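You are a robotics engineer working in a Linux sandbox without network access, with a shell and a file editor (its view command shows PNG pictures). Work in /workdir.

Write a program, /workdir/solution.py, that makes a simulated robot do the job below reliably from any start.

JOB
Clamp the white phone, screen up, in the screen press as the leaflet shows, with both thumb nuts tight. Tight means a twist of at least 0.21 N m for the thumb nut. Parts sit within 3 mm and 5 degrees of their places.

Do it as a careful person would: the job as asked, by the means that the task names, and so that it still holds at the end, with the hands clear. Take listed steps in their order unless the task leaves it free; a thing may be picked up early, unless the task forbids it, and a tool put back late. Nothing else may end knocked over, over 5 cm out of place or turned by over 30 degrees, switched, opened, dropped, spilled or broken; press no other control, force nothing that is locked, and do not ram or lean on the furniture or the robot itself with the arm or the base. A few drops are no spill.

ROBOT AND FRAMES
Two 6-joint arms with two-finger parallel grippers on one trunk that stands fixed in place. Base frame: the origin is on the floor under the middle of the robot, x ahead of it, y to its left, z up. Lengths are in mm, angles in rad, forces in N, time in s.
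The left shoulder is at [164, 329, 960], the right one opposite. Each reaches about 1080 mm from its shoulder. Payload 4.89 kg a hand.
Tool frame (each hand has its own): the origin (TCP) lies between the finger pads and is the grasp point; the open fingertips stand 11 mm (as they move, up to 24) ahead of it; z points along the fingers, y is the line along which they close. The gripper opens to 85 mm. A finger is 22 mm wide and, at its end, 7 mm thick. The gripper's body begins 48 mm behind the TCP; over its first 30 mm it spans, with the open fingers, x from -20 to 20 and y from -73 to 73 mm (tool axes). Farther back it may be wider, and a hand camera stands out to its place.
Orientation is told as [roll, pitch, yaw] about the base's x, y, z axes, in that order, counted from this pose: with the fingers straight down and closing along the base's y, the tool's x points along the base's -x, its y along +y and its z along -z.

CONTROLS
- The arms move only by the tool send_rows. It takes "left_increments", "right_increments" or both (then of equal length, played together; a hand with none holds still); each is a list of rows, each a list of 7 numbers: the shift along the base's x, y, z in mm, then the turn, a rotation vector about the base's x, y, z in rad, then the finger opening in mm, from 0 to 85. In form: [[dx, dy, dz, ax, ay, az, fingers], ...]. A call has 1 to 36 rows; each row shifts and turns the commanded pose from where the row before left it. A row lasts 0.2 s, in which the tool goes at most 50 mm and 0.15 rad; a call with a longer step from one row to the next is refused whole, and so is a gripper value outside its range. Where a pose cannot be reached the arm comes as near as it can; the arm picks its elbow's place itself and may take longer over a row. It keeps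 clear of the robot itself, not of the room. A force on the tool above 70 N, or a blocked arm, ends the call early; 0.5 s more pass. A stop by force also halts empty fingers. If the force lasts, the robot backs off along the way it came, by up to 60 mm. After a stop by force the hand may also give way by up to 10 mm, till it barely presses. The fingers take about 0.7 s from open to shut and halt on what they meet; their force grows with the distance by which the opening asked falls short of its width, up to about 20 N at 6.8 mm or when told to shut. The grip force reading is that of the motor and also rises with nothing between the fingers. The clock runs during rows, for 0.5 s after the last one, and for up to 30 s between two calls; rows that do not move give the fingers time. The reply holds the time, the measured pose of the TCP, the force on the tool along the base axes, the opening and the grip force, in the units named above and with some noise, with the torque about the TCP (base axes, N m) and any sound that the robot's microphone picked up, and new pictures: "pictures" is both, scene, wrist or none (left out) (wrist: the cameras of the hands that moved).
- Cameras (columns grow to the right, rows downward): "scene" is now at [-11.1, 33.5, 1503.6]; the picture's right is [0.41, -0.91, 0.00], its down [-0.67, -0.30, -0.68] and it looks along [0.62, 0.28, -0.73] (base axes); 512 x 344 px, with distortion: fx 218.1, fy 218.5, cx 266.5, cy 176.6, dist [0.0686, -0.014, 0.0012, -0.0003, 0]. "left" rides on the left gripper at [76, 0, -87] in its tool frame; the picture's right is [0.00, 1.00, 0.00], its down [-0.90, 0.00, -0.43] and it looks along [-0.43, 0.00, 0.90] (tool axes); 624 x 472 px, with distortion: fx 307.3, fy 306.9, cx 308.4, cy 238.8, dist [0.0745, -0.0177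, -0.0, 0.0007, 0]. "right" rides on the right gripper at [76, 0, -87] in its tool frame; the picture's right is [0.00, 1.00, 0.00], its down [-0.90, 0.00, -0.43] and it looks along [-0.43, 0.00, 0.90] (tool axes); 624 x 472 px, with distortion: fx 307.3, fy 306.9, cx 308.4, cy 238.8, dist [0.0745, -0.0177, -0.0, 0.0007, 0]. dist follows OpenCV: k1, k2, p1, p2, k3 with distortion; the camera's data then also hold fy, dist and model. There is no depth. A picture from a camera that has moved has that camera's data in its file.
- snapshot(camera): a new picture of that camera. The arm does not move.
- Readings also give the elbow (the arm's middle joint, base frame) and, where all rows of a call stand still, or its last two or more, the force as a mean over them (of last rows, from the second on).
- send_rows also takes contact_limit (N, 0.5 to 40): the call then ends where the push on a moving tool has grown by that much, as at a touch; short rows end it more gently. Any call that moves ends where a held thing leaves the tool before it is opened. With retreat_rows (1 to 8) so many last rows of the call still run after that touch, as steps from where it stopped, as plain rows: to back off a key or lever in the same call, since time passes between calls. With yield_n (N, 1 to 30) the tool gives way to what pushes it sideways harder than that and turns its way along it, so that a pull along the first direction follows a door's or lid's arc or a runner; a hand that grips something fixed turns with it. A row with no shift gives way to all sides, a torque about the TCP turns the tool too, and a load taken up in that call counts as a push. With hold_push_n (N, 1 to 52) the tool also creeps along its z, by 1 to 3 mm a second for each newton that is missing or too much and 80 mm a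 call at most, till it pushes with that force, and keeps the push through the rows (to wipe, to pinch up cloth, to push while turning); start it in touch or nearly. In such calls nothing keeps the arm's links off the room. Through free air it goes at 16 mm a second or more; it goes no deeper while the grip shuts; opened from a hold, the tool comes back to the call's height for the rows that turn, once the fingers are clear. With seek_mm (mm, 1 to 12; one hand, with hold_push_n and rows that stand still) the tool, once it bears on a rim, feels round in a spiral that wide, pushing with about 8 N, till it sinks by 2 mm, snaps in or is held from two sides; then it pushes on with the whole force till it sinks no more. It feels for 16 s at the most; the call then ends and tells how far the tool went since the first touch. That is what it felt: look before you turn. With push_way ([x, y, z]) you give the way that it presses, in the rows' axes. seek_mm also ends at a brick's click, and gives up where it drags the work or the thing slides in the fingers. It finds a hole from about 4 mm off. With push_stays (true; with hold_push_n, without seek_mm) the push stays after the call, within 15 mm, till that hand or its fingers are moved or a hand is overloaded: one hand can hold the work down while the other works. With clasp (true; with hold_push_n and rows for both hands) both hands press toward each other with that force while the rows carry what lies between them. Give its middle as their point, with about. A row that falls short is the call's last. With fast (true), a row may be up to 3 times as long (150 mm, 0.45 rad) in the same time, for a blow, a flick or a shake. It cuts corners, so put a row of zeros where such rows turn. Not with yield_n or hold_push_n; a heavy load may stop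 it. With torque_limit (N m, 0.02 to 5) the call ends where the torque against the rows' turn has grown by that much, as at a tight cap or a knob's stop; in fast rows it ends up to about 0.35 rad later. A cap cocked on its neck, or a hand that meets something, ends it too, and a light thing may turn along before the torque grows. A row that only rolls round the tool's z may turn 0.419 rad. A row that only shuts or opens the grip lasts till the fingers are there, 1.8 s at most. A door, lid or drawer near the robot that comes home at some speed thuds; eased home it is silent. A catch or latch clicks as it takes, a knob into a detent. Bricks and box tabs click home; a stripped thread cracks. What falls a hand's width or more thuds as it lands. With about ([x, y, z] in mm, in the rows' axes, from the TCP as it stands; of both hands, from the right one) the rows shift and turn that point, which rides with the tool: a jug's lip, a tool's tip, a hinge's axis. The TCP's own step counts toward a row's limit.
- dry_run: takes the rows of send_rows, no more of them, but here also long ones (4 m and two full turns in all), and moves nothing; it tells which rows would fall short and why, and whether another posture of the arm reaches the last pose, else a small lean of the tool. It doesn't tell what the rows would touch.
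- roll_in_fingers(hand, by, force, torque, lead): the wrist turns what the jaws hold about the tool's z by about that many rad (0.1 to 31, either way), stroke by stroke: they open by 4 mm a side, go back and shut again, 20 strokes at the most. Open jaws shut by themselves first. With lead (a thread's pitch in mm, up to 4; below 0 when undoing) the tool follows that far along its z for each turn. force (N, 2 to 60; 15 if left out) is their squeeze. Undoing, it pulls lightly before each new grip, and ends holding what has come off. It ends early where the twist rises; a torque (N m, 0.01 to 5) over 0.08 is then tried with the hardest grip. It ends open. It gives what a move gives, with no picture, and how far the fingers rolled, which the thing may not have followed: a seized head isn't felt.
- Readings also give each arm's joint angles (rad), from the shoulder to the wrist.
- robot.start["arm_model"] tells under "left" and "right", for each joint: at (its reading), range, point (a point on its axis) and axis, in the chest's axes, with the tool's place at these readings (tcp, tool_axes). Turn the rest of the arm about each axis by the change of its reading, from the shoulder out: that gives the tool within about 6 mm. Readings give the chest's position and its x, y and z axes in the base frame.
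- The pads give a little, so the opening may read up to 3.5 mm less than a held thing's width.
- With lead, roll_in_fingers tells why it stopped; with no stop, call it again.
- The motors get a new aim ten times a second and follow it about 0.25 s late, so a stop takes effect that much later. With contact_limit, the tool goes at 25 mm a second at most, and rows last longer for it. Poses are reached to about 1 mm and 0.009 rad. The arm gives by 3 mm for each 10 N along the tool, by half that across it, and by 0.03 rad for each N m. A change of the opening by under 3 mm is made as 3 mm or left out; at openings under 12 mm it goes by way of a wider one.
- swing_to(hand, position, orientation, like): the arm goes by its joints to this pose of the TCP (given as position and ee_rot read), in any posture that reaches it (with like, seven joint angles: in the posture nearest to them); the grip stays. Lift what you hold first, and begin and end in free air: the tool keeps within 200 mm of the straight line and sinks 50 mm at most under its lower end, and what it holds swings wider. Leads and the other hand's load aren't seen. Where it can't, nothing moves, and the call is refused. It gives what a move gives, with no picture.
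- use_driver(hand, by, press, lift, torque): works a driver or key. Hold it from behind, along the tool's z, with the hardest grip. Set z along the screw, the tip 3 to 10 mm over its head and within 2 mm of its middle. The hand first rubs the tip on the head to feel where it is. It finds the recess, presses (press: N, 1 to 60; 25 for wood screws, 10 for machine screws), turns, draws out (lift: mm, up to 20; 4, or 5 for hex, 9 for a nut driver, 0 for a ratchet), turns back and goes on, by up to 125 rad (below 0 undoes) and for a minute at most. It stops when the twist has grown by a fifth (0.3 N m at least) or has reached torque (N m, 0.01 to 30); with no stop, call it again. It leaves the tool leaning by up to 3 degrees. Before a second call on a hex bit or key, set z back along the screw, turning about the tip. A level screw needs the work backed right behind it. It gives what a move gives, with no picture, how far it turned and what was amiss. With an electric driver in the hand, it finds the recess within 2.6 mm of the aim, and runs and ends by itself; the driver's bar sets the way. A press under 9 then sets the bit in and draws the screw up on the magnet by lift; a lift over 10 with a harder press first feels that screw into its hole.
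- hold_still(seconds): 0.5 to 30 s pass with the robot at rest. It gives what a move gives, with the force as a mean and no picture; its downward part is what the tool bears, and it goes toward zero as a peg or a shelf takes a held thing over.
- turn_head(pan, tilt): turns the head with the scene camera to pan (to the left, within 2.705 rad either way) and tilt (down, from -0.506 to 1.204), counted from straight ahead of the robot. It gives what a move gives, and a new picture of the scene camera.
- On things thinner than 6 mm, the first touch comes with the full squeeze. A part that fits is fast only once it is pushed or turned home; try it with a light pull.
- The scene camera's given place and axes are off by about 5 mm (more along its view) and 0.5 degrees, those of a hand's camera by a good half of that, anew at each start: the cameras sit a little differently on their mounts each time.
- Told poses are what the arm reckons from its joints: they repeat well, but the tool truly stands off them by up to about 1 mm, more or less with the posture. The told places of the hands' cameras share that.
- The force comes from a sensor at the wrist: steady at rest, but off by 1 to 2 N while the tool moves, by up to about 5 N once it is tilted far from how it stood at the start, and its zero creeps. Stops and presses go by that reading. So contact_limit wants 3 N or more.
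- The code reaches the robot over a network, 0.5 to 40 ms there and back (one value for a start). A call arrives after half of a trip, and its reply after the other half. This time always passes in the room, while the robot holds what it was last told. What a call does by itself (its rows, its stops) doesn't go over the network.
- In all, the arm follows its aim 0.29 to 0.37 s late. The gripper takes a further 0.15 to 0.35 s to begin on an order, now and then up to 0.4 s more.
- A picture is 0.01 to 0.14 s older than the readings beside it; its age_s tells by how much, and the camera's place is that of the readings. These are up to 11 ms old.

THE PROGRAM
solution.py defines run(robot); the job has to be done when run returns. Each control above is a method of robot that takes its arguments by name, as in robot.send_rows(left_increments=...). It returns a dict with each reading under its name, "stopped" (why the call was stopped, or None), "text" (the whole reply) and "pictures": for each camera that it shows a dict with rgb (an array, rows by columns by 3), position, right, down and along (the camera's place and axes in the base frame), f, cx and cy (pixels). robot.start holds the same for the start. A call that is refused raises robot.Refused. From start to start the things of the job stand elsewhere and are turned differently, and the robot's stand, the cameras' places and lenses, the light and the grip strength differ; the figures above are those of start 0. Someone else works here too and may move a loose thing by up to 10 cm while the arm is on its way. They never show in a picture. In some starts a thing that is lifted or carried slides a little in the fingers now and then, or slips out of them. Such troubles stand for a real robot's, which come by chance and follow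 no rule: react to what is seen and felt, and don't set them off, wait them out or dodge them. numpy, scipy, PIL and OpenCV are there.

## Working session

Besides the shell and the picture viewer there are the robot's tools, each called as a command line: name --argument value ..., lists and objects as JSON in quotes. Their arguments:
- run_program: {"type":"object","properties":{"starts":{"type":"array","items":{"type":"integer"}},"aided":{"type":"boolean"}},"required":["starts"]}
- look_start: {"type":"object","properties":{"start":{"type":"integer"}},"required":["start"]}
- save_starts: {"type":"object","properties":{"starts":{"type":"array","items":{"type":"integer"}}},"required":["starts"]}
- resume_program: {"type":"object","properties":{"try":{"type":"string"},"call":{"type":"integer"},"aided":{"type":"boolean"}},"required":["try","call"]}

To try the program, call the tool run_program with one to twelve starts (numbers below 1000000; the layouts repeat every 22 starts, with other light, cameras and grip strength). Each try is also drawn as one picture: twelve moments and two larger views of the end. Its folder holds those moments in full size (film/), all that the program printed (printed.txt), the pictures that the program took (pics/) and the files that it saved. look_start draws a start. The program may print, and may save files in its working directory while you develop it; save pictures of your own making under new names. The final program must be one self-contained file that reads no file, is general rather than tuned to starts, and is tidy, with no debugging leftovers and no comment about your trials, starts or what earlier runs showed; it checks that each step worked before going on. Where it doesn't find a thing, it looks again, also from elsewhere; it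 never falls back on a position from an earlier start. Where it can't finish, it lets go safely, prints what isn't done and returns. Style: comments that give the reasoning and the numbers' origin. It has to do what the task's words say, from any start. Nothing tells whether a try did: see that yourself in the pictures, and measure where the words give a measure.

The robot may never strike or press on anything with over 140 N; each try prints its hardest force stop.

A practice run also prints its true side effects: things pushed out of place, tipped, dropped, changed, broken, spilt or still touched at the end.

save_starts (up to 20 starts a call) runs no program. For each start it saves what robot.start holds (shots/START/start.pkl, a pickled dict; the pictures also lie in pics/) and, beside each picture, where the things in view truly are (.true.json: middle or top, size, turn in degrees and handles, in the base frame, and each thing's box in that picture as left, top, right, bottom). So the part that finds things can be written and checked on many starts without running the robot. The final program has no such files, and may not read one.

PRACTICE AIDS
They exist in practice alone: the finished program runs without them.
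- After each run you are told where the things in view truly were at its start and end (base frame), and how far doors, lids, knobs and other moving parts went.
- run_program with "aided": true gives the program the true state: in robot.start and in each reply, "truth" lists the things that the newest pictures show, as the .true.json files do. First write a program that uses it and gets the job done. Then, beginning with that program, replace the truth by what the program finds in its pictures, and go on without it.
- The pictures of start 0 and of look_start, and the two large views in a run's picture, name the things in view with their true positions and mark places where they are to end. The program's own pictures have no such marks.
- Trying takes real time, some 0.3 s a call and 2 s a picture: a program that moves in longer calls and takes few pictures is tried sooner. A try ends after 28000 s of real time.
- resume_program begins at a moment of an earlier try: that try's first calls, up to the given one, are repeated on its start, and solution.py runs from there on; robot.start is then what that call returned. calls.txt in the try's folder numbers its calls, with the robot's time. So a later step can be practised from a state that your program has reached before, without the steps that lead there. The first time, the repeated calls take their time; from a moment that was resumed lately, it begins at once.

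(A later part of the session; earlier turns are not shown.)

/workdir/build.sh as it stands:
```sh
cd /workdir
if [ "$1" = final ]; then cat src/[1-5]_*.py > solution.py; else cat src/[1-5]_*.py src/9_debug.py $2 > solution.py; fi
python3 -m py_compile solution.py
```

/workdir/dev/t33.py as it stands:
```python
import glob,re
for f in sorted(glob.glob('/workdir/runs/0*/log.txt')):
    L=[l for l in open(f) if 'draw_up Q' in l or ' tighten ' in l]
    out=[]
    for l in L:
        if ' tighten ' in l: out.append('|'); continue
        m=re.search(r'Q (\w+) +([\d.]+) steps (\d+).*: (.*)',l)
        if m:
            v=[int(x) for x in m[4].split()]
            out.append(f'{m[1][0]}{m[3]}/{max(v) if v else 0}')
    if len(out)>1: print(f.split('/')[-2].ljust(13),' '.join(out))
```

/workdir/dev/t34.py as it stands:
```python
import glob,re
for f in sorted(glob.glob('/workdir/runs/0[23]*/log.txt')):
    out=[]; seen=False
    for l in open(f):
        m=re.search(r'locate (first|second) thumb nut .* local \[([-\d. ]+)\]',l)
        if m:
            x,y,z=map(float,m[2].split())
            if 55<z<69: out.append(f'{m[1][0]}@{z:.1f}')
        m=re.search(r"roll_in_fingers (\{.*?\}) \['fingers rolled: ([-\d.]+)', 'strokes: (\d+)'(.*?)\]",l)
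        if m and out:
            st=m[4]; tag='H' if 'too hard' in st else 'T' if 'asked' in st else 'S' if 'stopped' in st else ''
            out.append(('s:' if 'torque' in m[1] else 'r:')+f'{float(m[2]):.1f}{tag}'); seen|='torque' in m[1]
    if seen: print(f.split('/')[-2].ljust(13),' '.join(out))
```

run_program --starts '[47,62,70,73,75,78,60,29,106,108,23,111]' --aided true

```text
start 47: the program ran to its end; ended at 1368 s after 684 calls; force stops 0; side effects: none; picture: runs/038_start47/film.png
truly, at the start (base frame, mm): green pad middle [923.0, -48.0, 744.0], turned -172.0 degrees; white phone middle [723.0, -116.0, 745.0], turned -89.0 degrees; red pad middle [848.0, -401.0, 744.0], turned -80.0 degrees; pressure plate middle [727.0, -296.0, 748.0], turned -90.0 degrees; bridge bar middle [652.0, -288.0, 745.0], turned -86.0 degrees; thumb nut middle [946.0, -408.0, 747.0], turned -175.0 degrees; thumb nut middle [938.0, -248.0, 747.0], turned -50.0 degrees
truly, at the end (base frame, mm): green pad middle [868.0, -215.0, 756.0], turned 90.0 degrees; white phone middle [868.0, -214.0, 765.0], turned -90.0 degrees; red pad middle [868.0, -215.0, 773.0], turned -90.0 degrees; pressure plate middle [868.0, -214.0, 785.0], turned -90.0 degrees; bridge bar middle [868.0, -215.0, 798.0], turned -90.0 degrees; thumb nut middle [868.0, -125.0, 811.0], turned -92.0 degrees; thumb nut middle [868.0, -305.0, 810.0], turned -90.0 degrees; microfibre cloth middle [823.0, 495.0, 742.0], its own corners [[644.0, 627.0, 741.0], [687.0, 318.0, 741.0], [1002.0, 366.0, 741.0], [957.0, 667.0, 741.0]], 99% lying open; swab tube middle [718.0, 730.0, 779.0], turned -90.0 degrees
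The second thumb nut bore 0.41 N m.
The first thumb nut bore 0.36 N m.
The second thumb nut bore 0.40 N m.
The first thumb nut bore 0.35 N m.
The second thumb nut bore 0.37 N m.
The first thumb nut bore 0.34 N m.
Stopped: the arm fell short. Not done: .

start 62: the program ran to its end; ended at 1144 s after 439 calls; force stops 0; side effects: none; picture: runs/038_start62/film.png
truly, at the start (base frame, mm): green pad middle [937.0, -43.0, 744.0], turned 137.0 degrees; white phone middle [762.0, -69.0, 745.0], turned -141.0 degrees; red pad middle [865.0, -454.0, 744.0], turned 82.0 degrees; pressure plate middle [725.0, -325.0, 748.0], turned -90.0 degrees; bridge bar middle [635.0, -229.0, 745.0], turned -92.0 degrees; thumb nut middle [694.0, -191.0, 747.0], turned 93.0 degrees; thumb nut middle [736.0, -444.0, 747.0], turned 15.0 degrees; cleaning tray middle [800.0, 185.0, 754.0], turned -90.0 degrees
truly, at the end (base frame, mm): green pad middle [869.0, -215.0, 756.0], turned 90.0 degrees; white phone middle [868.0, -214.0, 765.0], turned -90.0 degrees; red pad middle [868.0, -215.0, 773.0], turned 90.0 degrees; pressure plate middle [868.0, -216.0, 785.0], turned -90.0 degrees; bridge bar middle [868.0, -215.0, 798.0], turned -90.0 degrees; thumb nut middle [868.0, -125.0, 811.0], turned 133.0 degrees; thumb nut middle [868.0, -305.0, 811.0], turned 56.0 degrees; microfibre cloth middle [823.0, 495.0, 742.0], its own corners [[644.0, 627.0, 741.0], [687.0, 318.0, 741.0], [1002.0, 366.0, 741.0], [957.0, 667.0, 741.0]], 99% lying open
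fitting the red pad: the red pad is not where it was; trying again
fitting the pressure plate: stopped in row 6 (right hand): the held thing left the tool; the commanded pose is now the measured one; trying again
The second thumb nut bore 0.55 N m.
The first thumb nut bore 0.44 N m.
The second thumb nut bore 0.43 N m.
The first thumb nut bore 0.48 N m.
The second thumb nut bore 0.40 N m.
The first thumb nut bore 0.26 N m.
Stopped: the arm fell short. Not done: .

start 70: the program ran to its end; ended at 1384 s after 570 calls; force stops 0; side effects: none; picture: runs/038_start70/film.png
truly, at the start (base frame, mm): green pad middle [877.0, -30.0, 744.0], turned -87.0 degrees; white phone middle [725.0, -156.0, 745.0], turned -83.0 degrees; red pad middle [871.0, -452.0, 744.0], turned 133.0 degrees; pressure plate middle [732.0, -421.0, 748.0], turned 108.0 degrees; bridge bar middle [644.0, -87.0, 745.0], turned -98.0 degrees; thumb nut middle [966.0, -184.0, 747.0], turned 62.0 degrees; thumb nut middle [980.0, -133.0, 747.0], turned 98.0 degrees; cleaning tray middle [800.0, 185.0, 754.0], turned -90.0 degrees
truly, at the end (base frame, mm): green pad middle [868.0, -216.0, 756.0], turned -90.0 degrees; white phone middle [869.0, -215.0, 765.0], turned -90.0 degrees; red pad middle [868.0, -215.0, 773.0], turned 90.0 degrees; pressure plate middle [868.0, -215.0, 785.0], turned 90.0 degrees; bridge bar middle [868.0, -216.0, 798.0], turned -90.0 degrees; thumb nut middle [868.0, -125.0, 810.0], turned 167.0 degrees; swab tube middle [718.0, 730.0, 779.0], turned -90.0 degrees; microfibre cloth middle [823.0, 495.0, 742.0], its own corners [[644.0, 627.0, 741.0], [687.0, 318.0, 741.0], [1002.0, 366.0, 741.0], [957.0, 667.0, 741.0]], 99% lying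 open; dust brush middle [708.0, 815.0, 781.0], turned -90.0 degrees; air blower middle [838.0, 735.0, 792.0], turned -90.0 degrees
fitting the bridge bar: stopped in row 8 (right hand): the held thing left the tool; the commanded pose is now the measured one; trying again
fitting the first thumb nut: stopped in row 5 (right hand): the held thing left the tool; the commanded pose is now the measured one; trying again
fitting the first thumb nut: the first thumb nut is not seen clearly in the fingers; trying again
The second thumb nut bore 0.43 N m.
The first thumb nut bore 0.44 N m.
The second thumb nut bore 0.42 N m.
The first thumb nut bore 0.43 N m.
The second thumb nut bore 0.33 N m.
The first thumb nut bore 0.36 N m.
Stopped: the arm fell short. Not done: .

start 73: the program ran to its end; ended at 1133 s after 467 calls; force stops 0; side effects: none; picture: runs/038_start73/film.png
truly, at the start (base frame, mm): green pad middle [905.0, -67.0, 744.0], turned 3.0 degrees; white phone middle [745.0, -22.0, 745.0], turned 108.0 degrees; red pad middle [956.0, -479.0, 744.0], turned -99.0 degrees; pressure plate middle [719.0, -426.0, 748.0], turned -22.0 degrees; bridge bar middle [690.0, -222.0, 745.0], turned -82.0 degrees; thumb nut middle [782.0, -171.0, 747.0], turned 155.0 degrees; thumb nut middle [773.0, -277.0, 747.0], turned -130.0 degrees; cleaning tray middle [800.0, 185.0, 754.0], turned -90.0 degrees
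truly, at the end (base frame, mm): green pad middle [868.0, -215.0, 756.0], turned 90.0 degrees; white phone middle [867.0, -215.0, 765.0], turned 90.0 degrees; red pad middle [868.0, -216.0, 773.0], turned -90.0 degrees; pressure plate middle [868.0, -215.0, 785.0], turned -90.0 degrees; bridge bar middle [868.0, -215.0, 798.0], turned -90.0 degrees; thumb nut middle [868.0, -125.0, 810.0], turned 105.0 degrees; thumb nut middle [868.0, -305.0, 811.0], turned 60.0 degrees; swab tube middle [718.0, 730.0, 779.0], turned -90.0 degrees; microfibre cloth middle [823.0, 495.0, 742.0], its own corners [[644.0, 627.0, 741.0], [687.0, 318.0, 741.0], [1002.0, 366.0, 741.0], [957.0, 667.0, 741.0]], 99% lying open
fitting the green pad: the green pad cannot be set in as it is held; trying again
fitting the green pad: stopped in row 31 (right hand): the held thing left the tool; the commanded pose is now the measured one; trying again
The second thumb nut bore 0.45 N m.
The first thumb nut bore 0.50 N m.
The second thumb nut bore 0.42 N m.
The first thumb nut bore 0.51 N m.
The second thumb nut bore 0.29 N m.
The first thumb nut bore 0.32 N m.
Stopped: the arm fell short. Not done: .

start 75: the program ran to its end; ended at 1059 s after 451 calls; force stops 0; side effects: none; picture: runs/038_start75/film.png
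truly, at the start (base frame, mm): green pad middle [850.0, -118.0, 744.0], turned -32.0 degrees; white phone middle [696.0, -116.0, 745.0], turned -128.0 degrees; red pad middle [899.0, -509.0, 744.0], turned -152.0 degrees; pressure plate middle [727.0, -439.0, 748.0], turned -87.0 degrees; bridge bar middle [639.0, -326.0, 745.0], turned -96.0 degrees; thumb nut middle [985.0, -360.0, 747.0], turned -126.0 degrees; thumb nut middle [988.0, -156.0, 747.0], turned 40.0 degrees; cleaning tray middle [800.0, 85.0, 754.0], turned -90.0 degrees
truly, at the end (base frame, mm): green pad middle [868.0, -316.0, 756.0], turned -90.0 degrees; white phone middle [868.0, -315.0, 765.0], turned -90.0 degrees; red pad middle [868.0, -315.0, 773.0], turned -90.0 degrees; pressure plate middle [868.0, -315.0, 785.0], turned -90.0 degrees; bridge bar middle [869.0, -314.0, 798.0], turned -90.0 degrees; thumb nut middle [868.0, -225.0, 811.0], turned -10.0 degrees; thumb nut middle [868.0, -405.0, 810.0], turned -13.0 degrees; microfibre cloth middle [823.0, 395.0, 742.0], its own corners [[644.0, 527.0, 741.0], [687.0, 218.0, 741.0], [1002.0, 266.0, 741.0], [957.0, 567.0, 741.0]], 99% lying open; swab tube middle [718.0, 630.0, 779.0], turned -90.0 degrees
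The second thumb nut bore 0.43 N m.
The first thumb nut bore 0.44 N m.
The second thumb nut bore 0.50 N m.
The first thumb nut bore 0.46 N m.
The second thumb nut bore 0.36 N m.
The first thumb nut bore 0.39 N m.
Stopped: the arm fell short. Not done: .

start 78: the program ran to its end; ended at 1032 s after 427 calls; force stops 0; side effects: none; picture: runs/038_start78/film.png
truly, at the start (base frame, mm): green pad middle [873.0, -2.0, 744.0], turned -151.0 degrees; white phone middle [745.0, -91.0, 745.0], turned -93.0 degrees; red pad middle [888.0, -399.0, 744.0], turned 131.0 degrees; pressure plate middle [677.0, -400.0, 748.0], turned -17.0 degrees; bridge bar middle [662.0, -66.0, 745.0], turned 97.0 degrees; thumb nut middle [932.0, -127.0, 747.0], turned -16.0 degrees; thumb nut middle [750.0, -199.0, 747.0], turned -97.0 degrees; cleaning tray middle [800.0, 185.0, 754.0], turned -90.0 degrees
truly, at the end (base frame, mm): green pad middle [868.0, -215.0, 756.0], turned -90.0 degrees; white phone middle [868.0, -215.0, 765.0], turned -90.0 degrees; red pad middle [868.0, -215.0, 773.0], turned 90.0 degrees; pressure plate middle [868.0, -216.0, 785.0], turned -90.0 degrees; bridge bar middle [868.0, -215.0, 798.0], turned 90.0 degrees; thumb nut middle [868.0, -125.0, 811.0], turned -11.0 degrees; thumb nut middle [868.0, -305.0, 811.0], turned 15.0 degrees; swab tube middle [718.0, 730.0, 779.0], turned -90.0 degrees; microfibre cloth middle [823.0, 495.0, 742.0], its own corners [[644.0, 627.0, 741.0], [687.0, 318.0, 741.0], [1002.0, 366.0, 741.0], [957.0, 667.0, 741.0]], 99% lying open; dust brush middle [708.0, 815.0, 781.0], turned -90.0 degrees; air blower middle [838.0, 735.0, 792.0], turned -90.0 degrees
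fitting the red pad: stopped in row 10 (right hand): the held thing left the tool; the commanded pose is now the measured one; trying again
fitting the bridge bar: stopped in row 22 (right hand): the held thing left the tool; the commanded pose is now the measured one; trying again
The second thumb nut bore 0.45 N m.
The first thumb nut bore 0.43 N m.
The second thumb nut bore 0.50 N m.
The first thumb nut bore 0.51 N m.
The second thumb nut bore 0.38 N m.
The first thumb nut bore 0.37 N m.
Stopped: the arm fell short. Not done: .

start 60: the program ran to its end; ended at 1255 s after 646 calls; force stops 0; side effects: none; picture: runs/038_start60/film.png
truly, at the start (base frame, mm): green pad middle [909.0, -83.0, 744.0], turned -126.0 degrees; white phone middle [762.0, -90.0, 745.0], turned 43.0 degrees; red pad middle [891.0, -470.0, 744.0], turned 114.0 degrees; pressure plate middle [729.0, -390.0, 748.0], turned -91.0 degrees; bridge bar middle [641.0, -430.0, 745.0], turned 106.0 degrees; thumb nut middle [793.0, -363.0, 747.0], turned 87.0 degrees; thumb nut middle [699.0, -235.0, 747.0], turned 46.0 degrees
truly, at the end (base frame, mm): green pad middle [868.0, -264.0, 756.0], turned -90.0 degrees; white phone middle [868.0, -264.0, 765.0], turned 90.0 degrees; red pad middle [868.0, -265.0, 773.0], turned 90.0 degrees; pressure plate middle [868.0, -265.0, 785.0], turned -90.0 degrees; bridge bar middle [868.0, -265.0, 798.0], turned 90.0 degrees; thumb nut middle [868.0, -175.0, 811.0], turned 95.0 degrees; thumb nut middle [868.0, -355.0, 811.0], turned 84.0 degrees; microfibre cloth middle [823.0, 445.0, 742.0], its own corners [[644.0, 577.0, 741.0], [687.0, 268.0, 741.0], [1002.0, 316.0, 741.0], [957.0, 617.0, 741.0]], 99% lying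 open
fitting the pressure plate: the pressure plate is not where it was; trying again
The second thumb nut bore 0.44 N m.
The first thumb nut bore 0.38 N m.
The second thumb nut bore 0.40 N m.
The first thumb nut bore 0.40 N m.
The second thumb nut bore 0.34 N m.
The first thumb nut bore 0.27 N m.
Stopped: the arm fell short. Not done: .

start 29: the program ran to its end; ended at 992 s after 402 calls; force stops 0; side effects: none; picture: runs/038_start29/film.png
truly, at the start (base frame, mm): green pad middle [905.0, -67.0, 744.0], turned 3.0 degrees; white phone middle [745.0, -22.0, 745.0], turned 108.0 degrees; red pad middle [956.0, -479.0, 744.0], turned -99.0 degrees; pressure plate middle [719.0, -426.0, 748.0], turned -22.0 degrees; bridge bar middle [690.0, -222.0, 745.0], turned -82.0 degrees; thumb nut middle [782.0, -171.0, 747.0], turned 155.0 degrees; thumb nut middle [773.0, -277.0, 747.0], turned -130.0 degrees
truly, at the end (base frame, mm): green pad middle [868.0, -215.0, 756.0], turned 90.0 degrees; white phone middle [868.0, -215.0, 765.0], turned 90.0 degrees; red pad middle [868.0, -215.0, 773.0], turned -90.0 degrees; pressure plate middle [868.0, -215.0, 785.0], turned -90.0 degrees; bridge bar middle [868.0, -215.0, 798.0], turned -90.0 degrees; thumb nut middle [868.0, -125.0, 811.0], turned 136.0 degrees; thumb nut middle [868.0, -305.0, 811.0], turned 16.0 degrees; swab tube middle [718.0, 730.0, 779.0], turned -90.0 degrees; microfibre cloth middle [823.0, 495.0, 742.0], its own corners [[644.0, 627.0, 741.0], [687.0, 318.0, 741.0], [1002.0, 366.0, 741.0], [957.0, 667.0, 741.0]], 99% lying open
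fitting the green pad: the green pad cannot be set in as it is held; trying again
The second thumb nut bore 0.43 N m.
The first thumb nut bore 0.52 N m.
The second thumb nut bore 0.45 N m.
The first thumb nut bore 0.49 N m.
The second thumb nut bore 0.30 N m.
The first thumb nut bore 0.35 N m.
Stopped: the arm fell short. Not done: .

start 106: the program ran to its end; ended at 1062 s after 443 calls; force stops 0; side effects: none; picture: runs/038_start106/film.png
truly, at the start (base frame, mm): green pad middle [937.0, -43.0, 744.0], turned 137.0 degrees; white phone middle [762.0, -69.0, 745.0], turned -141.0 degrees; red pad middle [865.0, -454.0, 744.0], turned 82.0 degrees; pressure plate middle [725.0, -325.0, 748.0], turned -90.0 degrees; bridge bar middle [635.0, -229.0, 745.0], turned -92.0 degrees; thumb nut middle [694.0, -191.0, 747.0], turned 93.0 degrees; thumb nut middle [736.0, -444.0, 747.0], turned 15.0 degrees; cleaning tray middle [800.0, 185.0, 754.0], turned -90.0 degrees
truly, at the end (base frame, mm): green pad middle [868.0, -215.0, 756.0], turned 90.0 degrees; white phone middle [868.0, -214.0, 765.0], turned -90.0 degrees; red pad middle [868.0, -215.0, 773.0], turned 90.0 degrees; pressure plate middle [868.0, -216.0, 785.0], turned -90.0 degrees; bridge bar middle [867.0, -215.0, 798.0], turned -90.0 degrees; thumb nut middle [868.0, -125.0, 811.0], turned 89.0 degrees; thumb nut middle [868.0, -305.0, 811.0], turned 150.0 degrees; microfibre cloth middle [823.0, 495.0, 742.0], its own corners [[644.0, 627.0, 741.0], [687.0, 318.0, 741.0], [1002.0, 366.0, 741.0], [957.0, 667.0, 741.0]], 99% lying open
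fitting the green pad: stopped in row 20 (right hand): the held thing left the tool; the commanded pose is now the measured one; trying again
The second thumb nut bore 0.45 N m.
The first thumb nut bore 0.46 N m.
The second thumb nut bore 0.48 N m.
The first thumb nut bore 0.46 N m.
The second thumb nut bore 0.33 N m.
The first thumb nut bore 0.32 N m.
Stopped: the arm fell short. Not done: .

start 108: the program ran to its end; ended at 514 s after 142 calls; force stops 0; side effects: none; picture: runs/038_start108/film.png
truly, at the start (base frame, mm): green pad middle [961.0, -18.0, 744.0], turned -89.0 degrees; white phone middle [824.0, -29.0, 745.0], turned -73.0 degrees; red pad middle [893.0, -388.0, 744.0], turned 161.0 degrees; pressure plate middle [741.0, -269.0, 748.0], turned -73.0 degrees; bridge bar middle [651.0, -264.0, 745.0], turned -97.0 degrees; thumb nut middle [940.0, -239.0, 747.0], turned 40.0 degrees; thumb nut middle [727.0, -129.0, 747.0], turned -38.0 degrees; cleaning tray middle [800.0, 185.0, 754.0], turned -90.0 degrees
truly, at the end (base frame, mm): green pad middle [1038.0, 50.0, 744.0], turned -67.0 degrees; white phone middle [824.0, -29.0, 745.0], turned -73.0 degrees; red pad middle [893.0, -388.0, 744.0], turned 161.0 degrees; pressure plate middle [741.0, -269.0, 748.0], turned -73.0 degrees; bridge bar middle [651.0, -264.0, 745.0], turned -97.0 degrees; thumb nut middle [940.0, -239.0, 747.0], turned 40.0 degrees; thumb nut middle [727.0, -129.0, 747.0], turned -38.0 degrees; microfibre cloth middle [823.0, 495.0, 742.0], its own corners [[644.0, 627.0, 741.0], [687.0, 318.0, 741.0], [1002.0, 366.0, 741.0], [957.0, 667.0, 741.0]], 99% lying open; swab tube middle [718.0, 730.0, 779.0], turned -90.0 degrees
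fitting the green pad: the green pad is not where it was; trying again
fitting the green pad: there is no room to take or to push the green pad; trying again
fitting the green pad: there is no room to take or to push the green pad; trying again
fitting the green pad: there is no room to take or to push the green pad; trying again
fitting the green pad: there is no room to take or to push the green pad; trying again
fitting the green pad: there is no room to take or to push the green pad; trying again
fitting the green pad: there is no room to take or to push the green pad; trying again
fitting the green pad: there is no room to take or to push the green pad; trying again
fitting the green pad: there is no room to take or to push the green pad; trying again
fitting the green pad: there is no room to take or to push the green pad; trying again
fitting the green pad: there is no room to take or to push the green pad; trying again
fitting the green pad: there is no room to take or to push the green pad; trying again
fitting the green pad: there is no room to take or to push the green pad; trying again
fitting the green pad: there is no room to take or to push the green pad; trying again
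fitting the green pad: there is no room to take or to push the green pad; trying again
fitting the green pad: there is no room to take or to push the green pad; trying again
fitting the green pad: there is no room to take or to push the green pad; trying again
fitting the green pad: there is no room to take or to push the green pad; trying again
fitting the green pad: there is no room to take or to push the green pad; trying again
fitting the green pad: there is no room to take or to push the green pad; trying again
fitting the green pad: there is no room to take or to push the green pad; trying again
fitting the green pad: there is no room to take or to push the green pad; trying again
Stopped: fitting the green pad did not work out. Not done: green pad, phone, red pad, pressure plate, bridge bar, first thumb nut, second thumb nut, tightening, last check.

start 23: the program ran to its end; ended at 1415 s after 733 calls; force stops 0; side effects: none; picture: runs/038_start23/film.png
truly, at the start (base frame, mm): green pad middle [849.0, 2.0, 744.0], turned -23.0 degrees; white phone middle [714.0, -61.0, 745.0], turned 93.0 degrees; red pad middle [820.0, -464.0, 744.0], turned 172.0 degrees; pressure plate middle [762.0, -302.0, 748.0], turned 123.0 degrees; bridge bar middle [642.0, -211.0, 745.0], turned 96.0 degrees; thumb nut middle [952.0, -103.0, 747.0], turned -47.0 degrees; thumb nut middle [739.0, -171.0, 747.0], turned 139.0 degrees; cleaning tray middle [800.0, 185.0, 754.0], turned -90.0 degrees
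truly, at the end (base frame, mm): green pad middle [868.0, -215.0, 756.0], turned -90.0 degrees; white phone middle [868.0, -215.0, 765.0], turned 90.0 degrees; red pad middle [869.0, -215.0, 773.0], turned 90.0 degrees; pressure plate middle [868.0, -215.0, 785.0], turned 90.0 degrees; bridge bar middle [868.0, -214.0, 798.0], turned 90.0 degrees; thumb nut middle [868.0, -125.0, 811.0], turned 21.0 degrees; thumb nut middle [868.0, -305.0, 811.0], turned -168.0 degrees; microfibre cloth middle [823.0, 495.0, 742.0], its own corners [[644.0, 627.0, 741.0], [687.0, 318.0, 741.0], [1002.0, 366.0, 741.0], [957.0, 667.0, 741.0]], 99% lying open; swab tube middle [718.0, 730.0, 779.0], turned -90.0 degrees; dust brush middle [708.0, 815.0, 781.0], turned -90.0 degrees; air blower middle [838.0, 735.0, 792.0], turned -90.0 degrees
fitting the red pad: stopped in row 13 (right hand): the held thing left the tool; the commanded pose is now the measured one; trying again
fitting the second thumb nut: stopped in row 17 (right hand): the held thing left the tool; the commanded pose is now the measured one; trying again
The second thumb nut bore 0.39 N m.
The first thumb nut bore 0.41 N m.
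The second thumb nut bore 0.41 N m.
The first thumb nut bore 0.43 N m.
The second thumb nut bore 0.29 N m.
The first thumb nut bore 0.31 N m.
Stopped: the arm fell short. Not done: .

start 111: the program ran to its end; ended at 1042 s after 427 calls; force stops 0; side effects: none; picture: runs/038_start111/film.png
truly, at the start (base frame, mm): green pad middle [849.0, 2.0, 744.0], turned -23.0 degrees; white phone middle [714.0, -61.0, 745.0], turned 93.0 degrees; red pad middle [820.0, -464.0, 744.0], turned 172.0 degrees; pressure plate middle [762.0, -302.0, 748.0], turned 123.0 degrees; bridge bar middle [642.0, -211.0, 745.0], turned 96.0 degrees; thumb nut middle [952.0, -103.0, 747.0], turned -47.0 degrees; thumb nut middle [739.0, -171.0, 747.0], turned 139.0 degrees
truly, at the end (base frame, mm): green pad middle [868.0, -215.0, 756.0], turned -90.0 degrees; white phone middle [869.0, -215.0, 765.0], turned 90.0 degrees; red pad middle [868.0, -215.0, 773.0], turned 90.0 degrees; pressure plate middle [868.0, -215.0, 785.0], turned 90.0 degrees; bridge bar middle [868.0, -215.0, 798.0], turned 91.0 degrees; thumb nut middle [868.0, -125.0, 810.0], turned -168.0 degrees; thumb nut middle [868.0, -305.0, 812.0], turned 60.0 degrees; swab tube middle [718.0, 730.0, 779.0], turned -90.0 degrees; microfibre cloth middle [823.0, 495.0, 742.0], its own corners [[644.0, 627.0, 741.0], [687.0, 318.0, 741.0], [1002.0, 366.0, 741.0], [957.0, 667.0, 741.0]], 99% lying open
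fitting the green pad: stopped in row 26 (right hand): the held thing left the tool; the commanded pose is now the measured one; trying again
The second thumb nut bore 0.43 N m.
The first thumb nut bore 0.44 N m.
The second thumb nut bore 0.46 N m.
The first thumb nut bore 0.47 N m.
The second thumb nut bore 0.35 N m.
The first thumb nut bore 0.33 N m.
Stopped: the arm fell short. Not done: .
```

```bash
cd /workdir; sh build.sh final; for d in runs/038_*; do echo "== $d"; grep " Z \|Traceback" $d/log.txt | cut -c13-420; done; python3 dev/t34.py | grep 038; python3 dev/t33.py | grep 038
```

```text
== runs/038_start106
Z bare bar [ 0.17 -0.4  53.3 ] [ 0.2 -0.1 -0.2] ends [-0.09 53.13 -0.71 53.48] plate [ 0.37  0.54 36.78] [-0.3 -0.3 -0. ] nuts []
Z [('white', 765.0, -90.0, [760.0, 769.0]), ('press', 785.0, -90.0, [777.0, 793.0]), ('bridg', 798.0, -90.0, [793.0, 803.0]), ('thumb', 747.0, 93.0, [740.0, 755.0]), ('thumb', 747.0, 15.0, [740.0, 755.0])]
Z tight bar [ 0.26 -0.69 53.12] [ 0.3 -0.2 -0.4] ends [-0.07 52.87 -1.3  53.37] plate [ 0.61  0.39 36.58] [-0.2 -0.2 -0. ] nuts [63.07 63.24]
Z [('white', 765.0, -90.0, [760.0, 769.0]), ('press', 785.0, -90.0, [777.0, 793.0]), ('bridg', 798.0, -90.0, [793.0, 803.0]), ('thumb', 811.0, 89.0, [803.0, 818.0]), ('thumb', 811.0, 73.0, [803.0, 818.0])]
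== runs/038_start108
== runs/038_start111
Z bare bar [-0.33 -0.35 53.53] [ 0.2 -0.2 -0. ] ends [-0.31 53.22 -0.39 53.84] plate [ 0.21 -0.02 37.01] [-0.1 -0.2  0. ] nuts []
Z [('white', 765.0, 90.0, [760.0, 769.0]), ('press', 785.0, 90.0, [777.0, 793.0]), ('bridg', 798.0, 90.0, [793.0, 803.0]), ('thumb', 747.0, -47.0, [740.0, 755.0]), ('thumb', 747.0, 139.0, [740.0, 755.0])]
Z tight bar [-0.18 -0.41 53.2 ] [ 0.2 -0.5 -0.4] ends [ 0.22 52.36 -1.05 54.05] plate [ 0.31  0.02 36.71] [-0.  -0.2  0.1] nuts [62.63 63.94]
Z [('white', 765.0, 90.0, [760.0, 769.0]), ('press', 785.0, 90.0, [777.0, 793.0]), ('bridg', 798.0, 90.0, [793.0, 804.0]), ('thumb', 810.0, -167.0, [803.0, 818.0]), ('thumb', 811.0, -41.0, [804.0, 819.0])]
== runs/038_start23
Z bare bar [-0.55 -0.08 52.87] [ 0.4 -0.  -0.3] ends [ 0.33 52.87 -0.49 52.88] plate [ 0.77 -0.32 36.57] [-0.1 -0.  -0.2] nuts []
Z [('white', 765.0, 90.0, [760.0, 769.0]), ('press', 785.0, 90.0, [777.0, 793.0]), ('bridg', 798.0, 90.0, [793.0, 803.0]), ('thumb', 747.0, -47.0, [740.0, 755.0]), ('thumb', 747.0, 139.0, [740.0, 755.0])]
Z tight bar [-0.64  0.08 52.66] [ 0.3  0.1 -0.1] ends [ 0.31 52.86 -0.14 52.46] plate [ 0.38  0.05 36.29] [-0.2  0.1  0.5] nuts [63.07 62.48]
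Z [('white', 765.0, 90.0, [760.0, 769.0]), ('press', 785.0, 90.0, [777.0, 793.0]), ('bridg', 798.0, 90.0, [793.0, 803.0]), ('thumb', 811.0, 21.0, [803.0, 818.0]), ('thumb', 810.0, 151.0, [803.0, 818.0])]
== runs/038_start29
Z bare bar [ 0.21 -0.26 53.49] [ 0.3 -0.3 -0.2] ends [ 0.09 53.05 -0.62 53.93] plate [-0.29 -0.03 36.47] [-1.2 -0.3 -0.1] nuts []
Z [('white', 765.0, 90.0, [760.0, 769.0]), ('press', 785.0, -90.0, [777.0, 793.0]), ('bridg', 798.0, -90.0, [793.0, 803.0]), ('thumb', 747.0, 155.0, [740.0, 755.0]), ('thumb', 747.0, -130.0, [740.0, 755.0])]
Z tight bar [ 0.26 -0.42 53.38] [ 0.6 -0.3 -0.5] ends [ 0.36 52.85 -1.2  53.91] plate [-0.21 -0.06 36.35] [-0.9 -0.2 -0.1] nuts [62.94 63.69]
Z [('white', 765.0, 90.0, [760.0, 769.0]), ('press', 785.0, -90.0, [777.0, 793.0]), ('bridg', 798.0, -90.0, [793.0, 803.0]), ('thumb', 811.0, 136.0, [803.0, 818.0]), ('thumb', 811.0, -67.0, [803.0, 818.0])]
== runs/038_start47
Z bare bar [-0.35  0.31 53.4 ] [ 0.2  0.1 -0.2] ends [ 0.63 53.54 -0.01 53.25] plate [-0.57  0.75 36.74] [-0.6  0.1  0. ] nuts []
Z [('white', 765.0, -90.0, [760.0, 769.0]), ('press', 785.0, -90.0, [777.0, 793.0]), ('bridg', 798.0, -90.0, [793.0, 803.0]), ('thumb', 747.0, -175.0, [740.0, 755.0]), ('thumb', 747.0, -50.0, [740.0, 755.0])]
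Z tight bar [-0.36  0.21 53.01] [ 0.4  0.3 -0.2] ends [ 0.51 53.44 -0.09 52.58] plate [-0.54  0.73 36.34] [-0.4  0.  -0. ] nuts [63.5  62.81]
Z [('white', 765.0, -90.0, [760.0, 769.0]), ('press', 785.0, -90.0, [777.0, 793.0]), ('bridg', 798.0, -90.0, [793.0, 803.0]), ('thumb', 811.0, -92.0, [803.0, 818.0]), ('thumb', 810.0, -102.0, [803.0, 818.0])]
== runs/038_start60
Z bare bar [-0.06  0.61 53.24] [ 1.2 -0.1 -0.2] ends [ 0.9  53.04  0.32 53.45] plate [ 0.02  0.52 36.59] [ 0.2 -0.1 -0.3] nuts []
Z [('white', 765.0, 90.0, [760.0, 769.0]), ('press', 785.0, -90.0, [777.0, 793.0]), ('bridg', 798.0, 90.0, [793.0, 803.0]), ('thumb', 747.0, 87.0, [740.0, 755.0]), ('thumb', 747.0, 46.0, [740.0, 755.0])]
Z tight bar [-0.17  0.42 53.35] [ 0.9 -0.2 -0.4] ends [ 1.08 53.06 -0.25 53.63] plate [-0.17  0.35 36.75] [ 0.1 -0.1 -0.3] nuts [63.39 63.48]
Z [('white', 765.0, 90.0, [760.0, 769.0]), ('press', 785.0, -90.0, [777.0, 793.0]), ('bridg', 798.0, 90.0, [793.0, 803.0]), ('thumb', 811.0, 95.0, [803.0, 818.0]), ('thumb', 811.0, 80.0, [803.0, 818.0])]
== runs/038_start62
Z bare bar [-0.55  0.38 52.75] [ 0.4 -0.1  0.1] ends [ 0.14 52.64  0.61 52.85] plate [ 0.44  0.24 36.36] [-0.   0.1 -0.1] nuts []
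Z [('white', 765.0, -90.0, [760.0, 769.0]), ('press', 785.0, -90.0, [777.0, 793.0]), ('bridg', 798.0, -90.0, [793.0, 803.0]), ('thumb', 747.0, 93.0, [740.0, 755.0]), ('thumb', 747.0, 15.0, [740.0, 755.0])]
Z tight bar [-1.12  0.43 52.52] [ 1.  -0.1  0.1] ends [ 0.3  52.37  0.56 52.67] plate [ 0.28  0.21 36.04] [-0.1  0.1 -0.2] nuts [62.96 62.47]
Z [('white', 765.0, -90.0, [760.0, 769.0]), ('press', 785.0, -90.0, [777.0, 793.0]), ('bridg', 798.0, -90.0, [793.0, 803.0]), ('thumb', 811.0, 133.0, [803.0, 818.0]), ('thumb', 811.0, 38.0, [803.0, 818.0])]
== runs/038_start70
Z bare bar [ 0.6   0.05 53.33] [ 0.6 -0.3 -0. ] ends [ 0.08 52.9   0.02 53.76] plate [ 0.11  0.53 36.96] [ 0.3 -0.3  0. ] nuts []
Z [('white', 765.0, -90.0, [760.0, 769.0]), ('press', 785.0, 90.0, [777.0, 793.0]), ('bridg', 798.0, -90.0, [793.0, 803.0]), ('thumb', 747.0, 62.0, [740.0, 755.0]), ('thumb', 747.0, 98.0, [740.0, 755.0])]
Z tight bar [ 0.44 -0.19 53.26] [ 0.3 -0.4 -0.6] ends [ 0.74 52.7  -1.13 53.82] plate [ 0.1   0.37 36.95] [ 0.3 -0.3  0.1] nuts [62.89 63.73]
Z [('white', 765.0, -90.0, [760.0, 769.0]), ('press', 785.0, 90.0, [777.0, 793.0]), ('bridg', 798.0, -91.0, [793.0, 803.0]), ('thumb', 811.0, 166.0, [803.0, 818.0]), ('thumb', 810.0, 161.0, [803.0, 818.0])]
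== runs/038_start73
Z bare bar [-0.12  0.1  53.62] [ 0.6 -0.2  0. ] ends [ 0.05 53.38  0.14 53.86] plate [ 0.06 -0.03 37.18] [ 0.2 -0.1  0.2] nuts []
Z [('white', 765.0, 90.0, [760.0, 769.0]), ('press', 785.0, -90.0, [777.0, 793.0]), ('bridg', 798.0, -90.0, [793.0, 803.0]), ('thumb', 747.0, 155.0, [740.0, 755.0]), ('thumb', 747.0, -130.0, [740.0, 755.0])]
Z tight bar [-0.12 -0.61 53.79] [ 0.3 -0.3 -0.4] ends [ 0.09 53.32 -1.31 54.26] plate [ 0.01 -0.49 37.17] [-0.3 -0.2  0.2] nuts [63.27 63.92]
Z [('white', 765.0, 90.0, [760.0, 769.0]), ('press', 785.0, -90.0, [777.0, 793.0]), ('bridg', 798.0, -90.0, [793.0, 803.0]), ('thumb', 810.0, 105.0, [803.0, 818.0]), ('thumb', 811.0, -34.0, [803.0, 818.0])]
== runs/038_start75
Z bare bar [-0.57  0.56 52.98] [ 0.2  0.  -0.1] ends [ 0.66 53.05  0.45 52.91] plate [ 0.56  0.34 36.47] [-0.3 -0.1  0.1] nuts []
Z [('white', 765.0, -90.0, [760.0, 769.0]), ('press', 785.0, -90.0, [777.0, 793.0]), ('bridg', 798.0, -90.0, [793.0, 803.0]), ('thumb', 747.0, -126.0, [740.0, 755.0]), ('thumb', 747.0, 40.0, [740.0, 755.0])]
Z tight bar [-0.78  0.94 52.91] [ 0.5  0.2 -0.1] ends [ 1.11 53.28  0.77 52.54] plate [ 0.43  0.61 36.4 ] [-0.3  0.   0.2] nuts [63.46 62.71]
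Z [('white', 765.0, -90.0, [760.0, 769.0]), ('press', 785.0, -90.0, [777.0, 793.0]), ('bridg', 798.0, -90.0, [793.0, 804.0]), ('thumb', 811.0, -10.0, [803.0, 818.0]), ('thumb', 810.0, -17.0, [803.0, 818.0])]
== runs/038_start78
Z bare bar [-0.28  0.45 53.38] [ 0.4 -0.2 -0.1] ends [ 0.64 53.1   0.26 53.66] plate [ 0.52  0.07 37.04] [ 0.1 -0.3 -0.2] nuts []
Z [('white', 765.0, -90.0, [760.0, 769.0]), ('press', 785.0, -90.0, [777.0, 793.0]), ('bridg', 798.0, 90.0, [793.0, 803.0]), ('thumb', 747.0, -16.0, [740.0, 755.0]), ('thumb', 747.0, -97.0, [740.0, 755.0])]
Z tight bar [-0.26  0.1  52.97] [ 0.4 -0.2 -0.4] ends [ 0.69 52.7  -0.49 53.23] plate [ 0.54 -0.27 36.83] [ 0.5 -0.2 -0.2] nuts [62.8  63.15]
Z [('white', 765.0, -90.0, [760.0, 769.0]), ('press', 785.0, -90.0, [777.0, 793.0]), ('bridg', 798.0, 90.0, [793.0, 803.0]), ('thumb', 811.0, -11.0, [803.0, 818.0]), ('thumb', 811.0, -57.0, [803.0, 818.0])]
038_start106  f@66.6 r:16.7 f@63.0 r:19.7 s@66.3 r:15.2 s@63.1 s:0.5T s:0.0T
038_start111  f@67.1 r:19.0 f@63.1 r:19.7 s@66.1 r:13.4H s@63.6 s:0.0T s:0.0T
038_start23   f@66.3 r:15.0 f@63.2 r:19.7 s@66.6 r:16.4 s@63.1 s:1.1T s:1.8T
038_start29   f@66.7 r:17.2 f@63.4 r:19.7 s@66.0 r:13.4 s@63.5 s:2.0T s:0.0T
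038_start47   f@66.3 r:15.1 f@63.1 r:19.7 s@67.1 r:17.0H s@63.0 s:0.5T s:0.1T
038_start60   f@66.5 r:16.4 f@63.1 r:19.7 s@66.3 r:15.1 s@63.6 s:0.3T s:0.0T
038_start62   f@66.5 r:15.8 f@63.1 r:19.7 s@66.0 r:13.5 s@64.1 r:3.4H s@63.5 s:0.1T s:0.0T
038_start70   f@67.0 r:18.8 f@63.1 r:19.7 s@66.3 r:14.5H s@62.9 s:0.1T s:0.0T
038_start73   f@66.9 r:17.9 f@63.5 r:19.7 s@66.3 r:15.1 s@63.6 s:0.0T s:0.0T
038_start75   f@66.2 r:14.4 f@63.9 r:19.7 s@66.3 r:15.3 s@63.3 s:2.0T s:0.3T
038_start78   f@66.7 r:17.0 f@63.1 r:19.7 s@66.2 r:14.7 s@63.6 s:0.6T s:0.0T
038_start106  s13/56 f7/59 s15/61 f8/52 s15/55 f7/59 |
038_start111  s22/54 f5/52 s5/52 f5/53 s4/54 f4/54 |
038_start23   s76/52 f76/50 s76/53 f63/63 s5/34 f18/55 |
038_start29   s15/49 f6/67 s17/52 f7/53 s5/33 f6/65 |
038_start47   s76/43 f76/40 s76/49 f76/45 s13/54 f8/32 |
038_start60   s54/50 f76/43 s76/45 f76/46 s12/44 f4/46 |
038_start62   s10/76 f5/52 s10/65 f7/59 s10/62 f7/57 |
038_start70   s32/48 f16/61 s12/46 f17/53 s13/49 f17/49 |
038_start73   s21/54 f22/65 s23/58 f22/74 s3/60 f4/50 |
038_start75   s14/51 f31/52 s16/58 f10/52 s15/60 f11/55 |
038_start78   s31/57 f10/63 s11/62 f12/65 s12/61 f12/60 |
```

View /workdir/runs/038_start108/film.png

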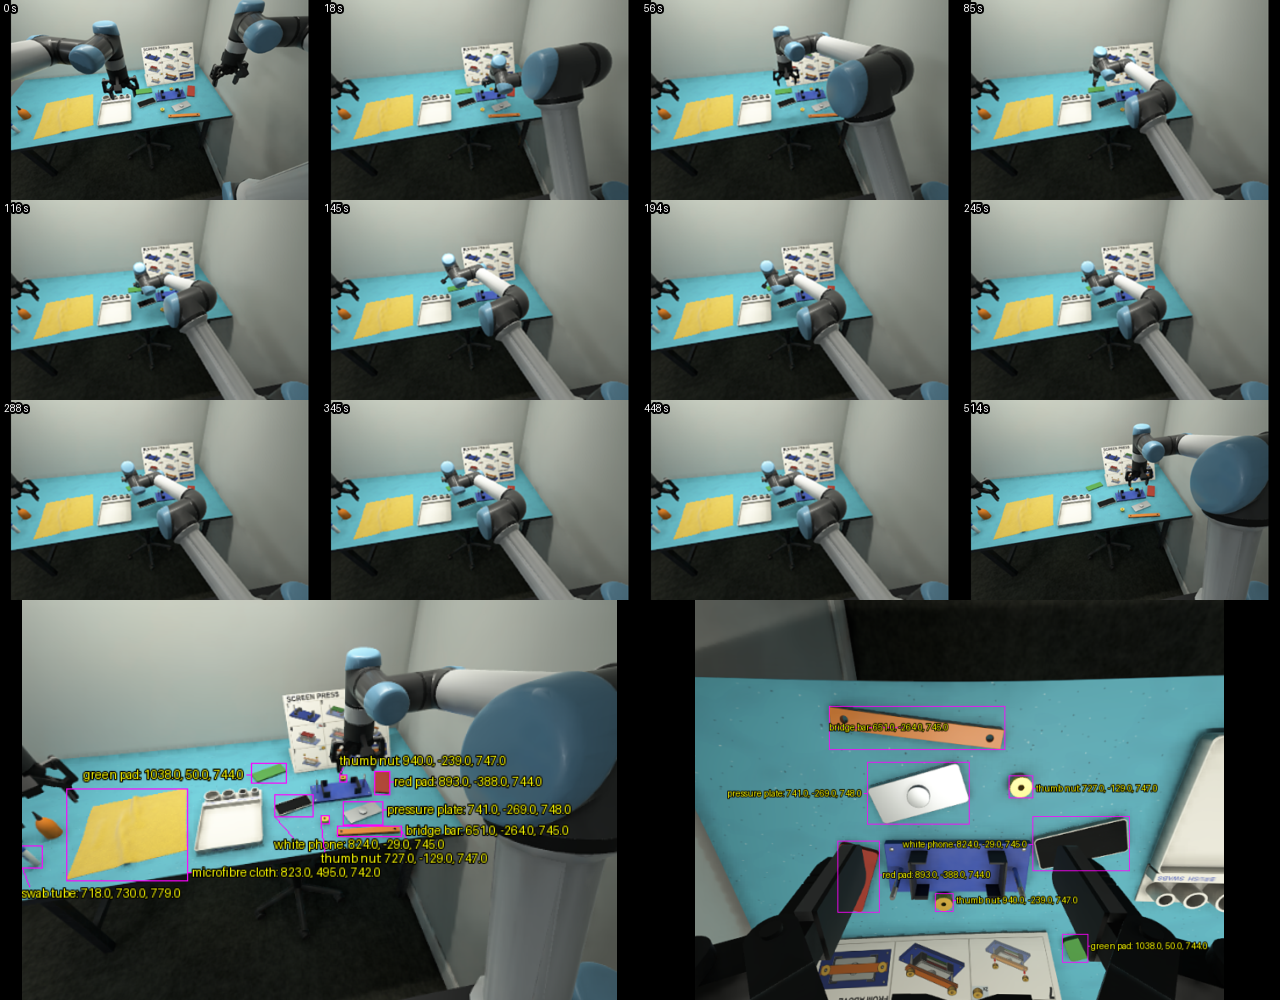

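```bash
cd /workdir; cut -c1-220 runs/038_start108/log.txt | head -24; cat dev/t31.py; cat dev/t28.py | head -40
```

```text
   5.4 #1   find_press right press [ 877.01 -217.71  740.  ] [  0.    0.  -89.7] leaflet [ 52. 166.   0.] [0. 0. 3.] edges -2000 368.0 -276.0
  39.2 #13  measure_press press [ 867.67 -214.7   740.38] [ -0.   0. -90.] leaflet [ 56. 164.   0.] [0. 0. 3.] edges -2000 368.0 -276.0 cam [-0.88  0.07  2.96] [-0.2 -0.  -0.3]
  55.9 #17  survey () edges -2000 368.0 -270.0 green pad [961. -17. 740.]; phone [824. -29. 740.]; red pad [ 894. -388.  740.]; first thu [ 939. -238.  740.]; second th [ 727. -129.  740.]; pressure  [ 741. -269.  740.];
  60.5 #19  locate green pad [960.6  -17.56 739.8 ] [ -0.6  -0.1 -89.3] local [-197.19   92.83   -0.63] [-0.6 -0.1  0.7]
  68.6 #21  !! pick the green pad is not where it was
  71.5 #23  recover () done 
  93.1 #29  triangulate green pad guess [-251.8   126.65   -0.21] -> [-252.25  126.81   -0.62] [-0.7  0.   0.5]
  93.1 #29  locate green pad [994.61  37.49 739.82] [ -0.7   0.  -89.5] local [-252.25  126.81   -0.62] [-0.7  0.   0.5]
  93.1 #29  push_poses touch [-252.25  126.9     7.76] [ 0.  -0.   0.5] top=True 30 mm [-252.19  119.44   33.44] [ -0.  -40.   90.5]
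  93.1 #29  push_poses touch [-192.35  127.45    7.77] [ 0.  -0.   0.5] top=True 30 mm [-192.32  123.1    34.32] [ -0.  -30.   90.5]
  93.1 #29  push_poses touch [-251.98   97.11    3.9 ] [-0.  -0.  90.5] top=False 40 mm [-248.19   76.53   28.62] [ 12.9 -39.3  82.3]
  93.1 #29  push_poses touch [-203.23   97.56    3.92] [-0.  -0.  90.5] top=False 40 mm [-203.03   75.65   28.04] [ -0.  -30.   90.5]
  93.1 #29  push_poses touch [-186.35  127.46    3.55] [  -0.     0.  -179.5] top=False 40 mm [-171.29  119.55   27.19] [ -0.  -40.   90.5]
  93.1 #29  push_poses touch [-252.25  126.9     7.76] [  -0.     0.  -179.5] top=True 40 mm [-243.92  119.55   34.29] [ -25.4   37.2 -105.5]
  93.1 #29  push_poses touch [-252.03  103.2     7.75] [  0.    0.  -89.5] top=True 20 mm [-252.     98.85   34.3 ] [ -0.  -30.   90.5]
  93.1 #29  push_poses touch [-252.25  126.9     7.76] [  0.    0.  -89.5] top=True 20 mm [-252.19  119.44   33.44] [ -0.  -40.   90.5]
 119.9 #35      send_rows {'contact_limit': 7} [] [943.7, -12.5, 768.8]  F [0.4, -0.6, -0.4] T [0.08, 0.03, 0.08] 0.0
 122.6 #36      send_rows {'contact_limit': 12} [] [987.1, -11.7, 771.3]  F [-5.1, -1.3, 5.8] T [0.1, -0.03, 0.11] 0.0
 125.2 #38  nudge ('green pad',) done 
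 125.2 #38  mount ('green pad',) done False
 144.6 #45  triangulate green pad guess [-255.94  147.02   -0.39] -> [-256.06  147.51   -0.76] [-0.4 -0.  10.1]
 144.6 #45  locate green pad [1015.31   41.29  739.69] [ -0.4   0.  -80. ] local [-256.06  147.51   -0.76] [-0.4 -0.  10.1]
 144.6 #45  push_poses touch [-256.07  147.56    7.46] [-0.  -0.  10.1] top=True 30 mm [-250.85  141.34   33.97] [ 12.9 -39.3  91.8]
 144.6 #45  push_poses touch [-250.88  118.27    3.65] [ -0.    0.  100.1] top=False 40 mm [-240.11   99.23   28.03] [-25.4  37.2 -95.9]
import sys; sys.argv=['x']
exec(open('/workdir/dev/t16.py').read())
j=job_at('030_start106',220); b=j.bench
for p in ((-89,-18,12),(-89,18,12),(89,-14,12),(-103,-5,12),(-100,-12,12),(-88,-25,12),(104,0,12)):
    b.loose[NUTS[0]]=b.frame@P(p,(0,0,0)); j.pushes=[]; act(j,NUTS[0])
exec(open('/workdir/dev/lib.py').read())
class R: start=pickle.load(open('/workdir/shots/6/start.pkl','rb'))
rows=[]
for d in sorted(glob.glob('/workdir/runs/0[123]*_start*')):
    try: c=pickle.load(open(d+'/calls.pkl','rb')); r=Run(d.split('/')[-1])
    except Exception: continue
    if isinstance(c,tuple): c=c[0]
    if r.hand!='right': continue
    a=Arm(R,'right'); wall=round((r.frame[1,3]+15)/50)*50-15-370
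    out=[]
    for i,(n,k,o) in enumerate(c):
        if n!='send_rows' or 'right_increments' not in k: continue
        a.note(o); s,fe,sl=a.stance(a.T); m=re.search(r'leant on something, up to (\d+)',o['text'])
        out.append((i,fe[1]-wall-45,o['right_elbow'][1]-wall,int(m[1]) if m else 0,*np.degrees(s[[0,3,4]]),*fe[[0,2]],o['right_elbow'][0],o['right_elbow'][2]))
    out=np.array(out); hit=out[out[:,3]>0]; free=out[out[:,3]==0]
    print(d[14:],wall,'free min',free[free[:,1].argmin()].round(1)[1:],'hits',len(hit))
    if len(hit): print(hit[np.argsort(-hit[:,1])][:int(sys.argv[1])].round(1))
```

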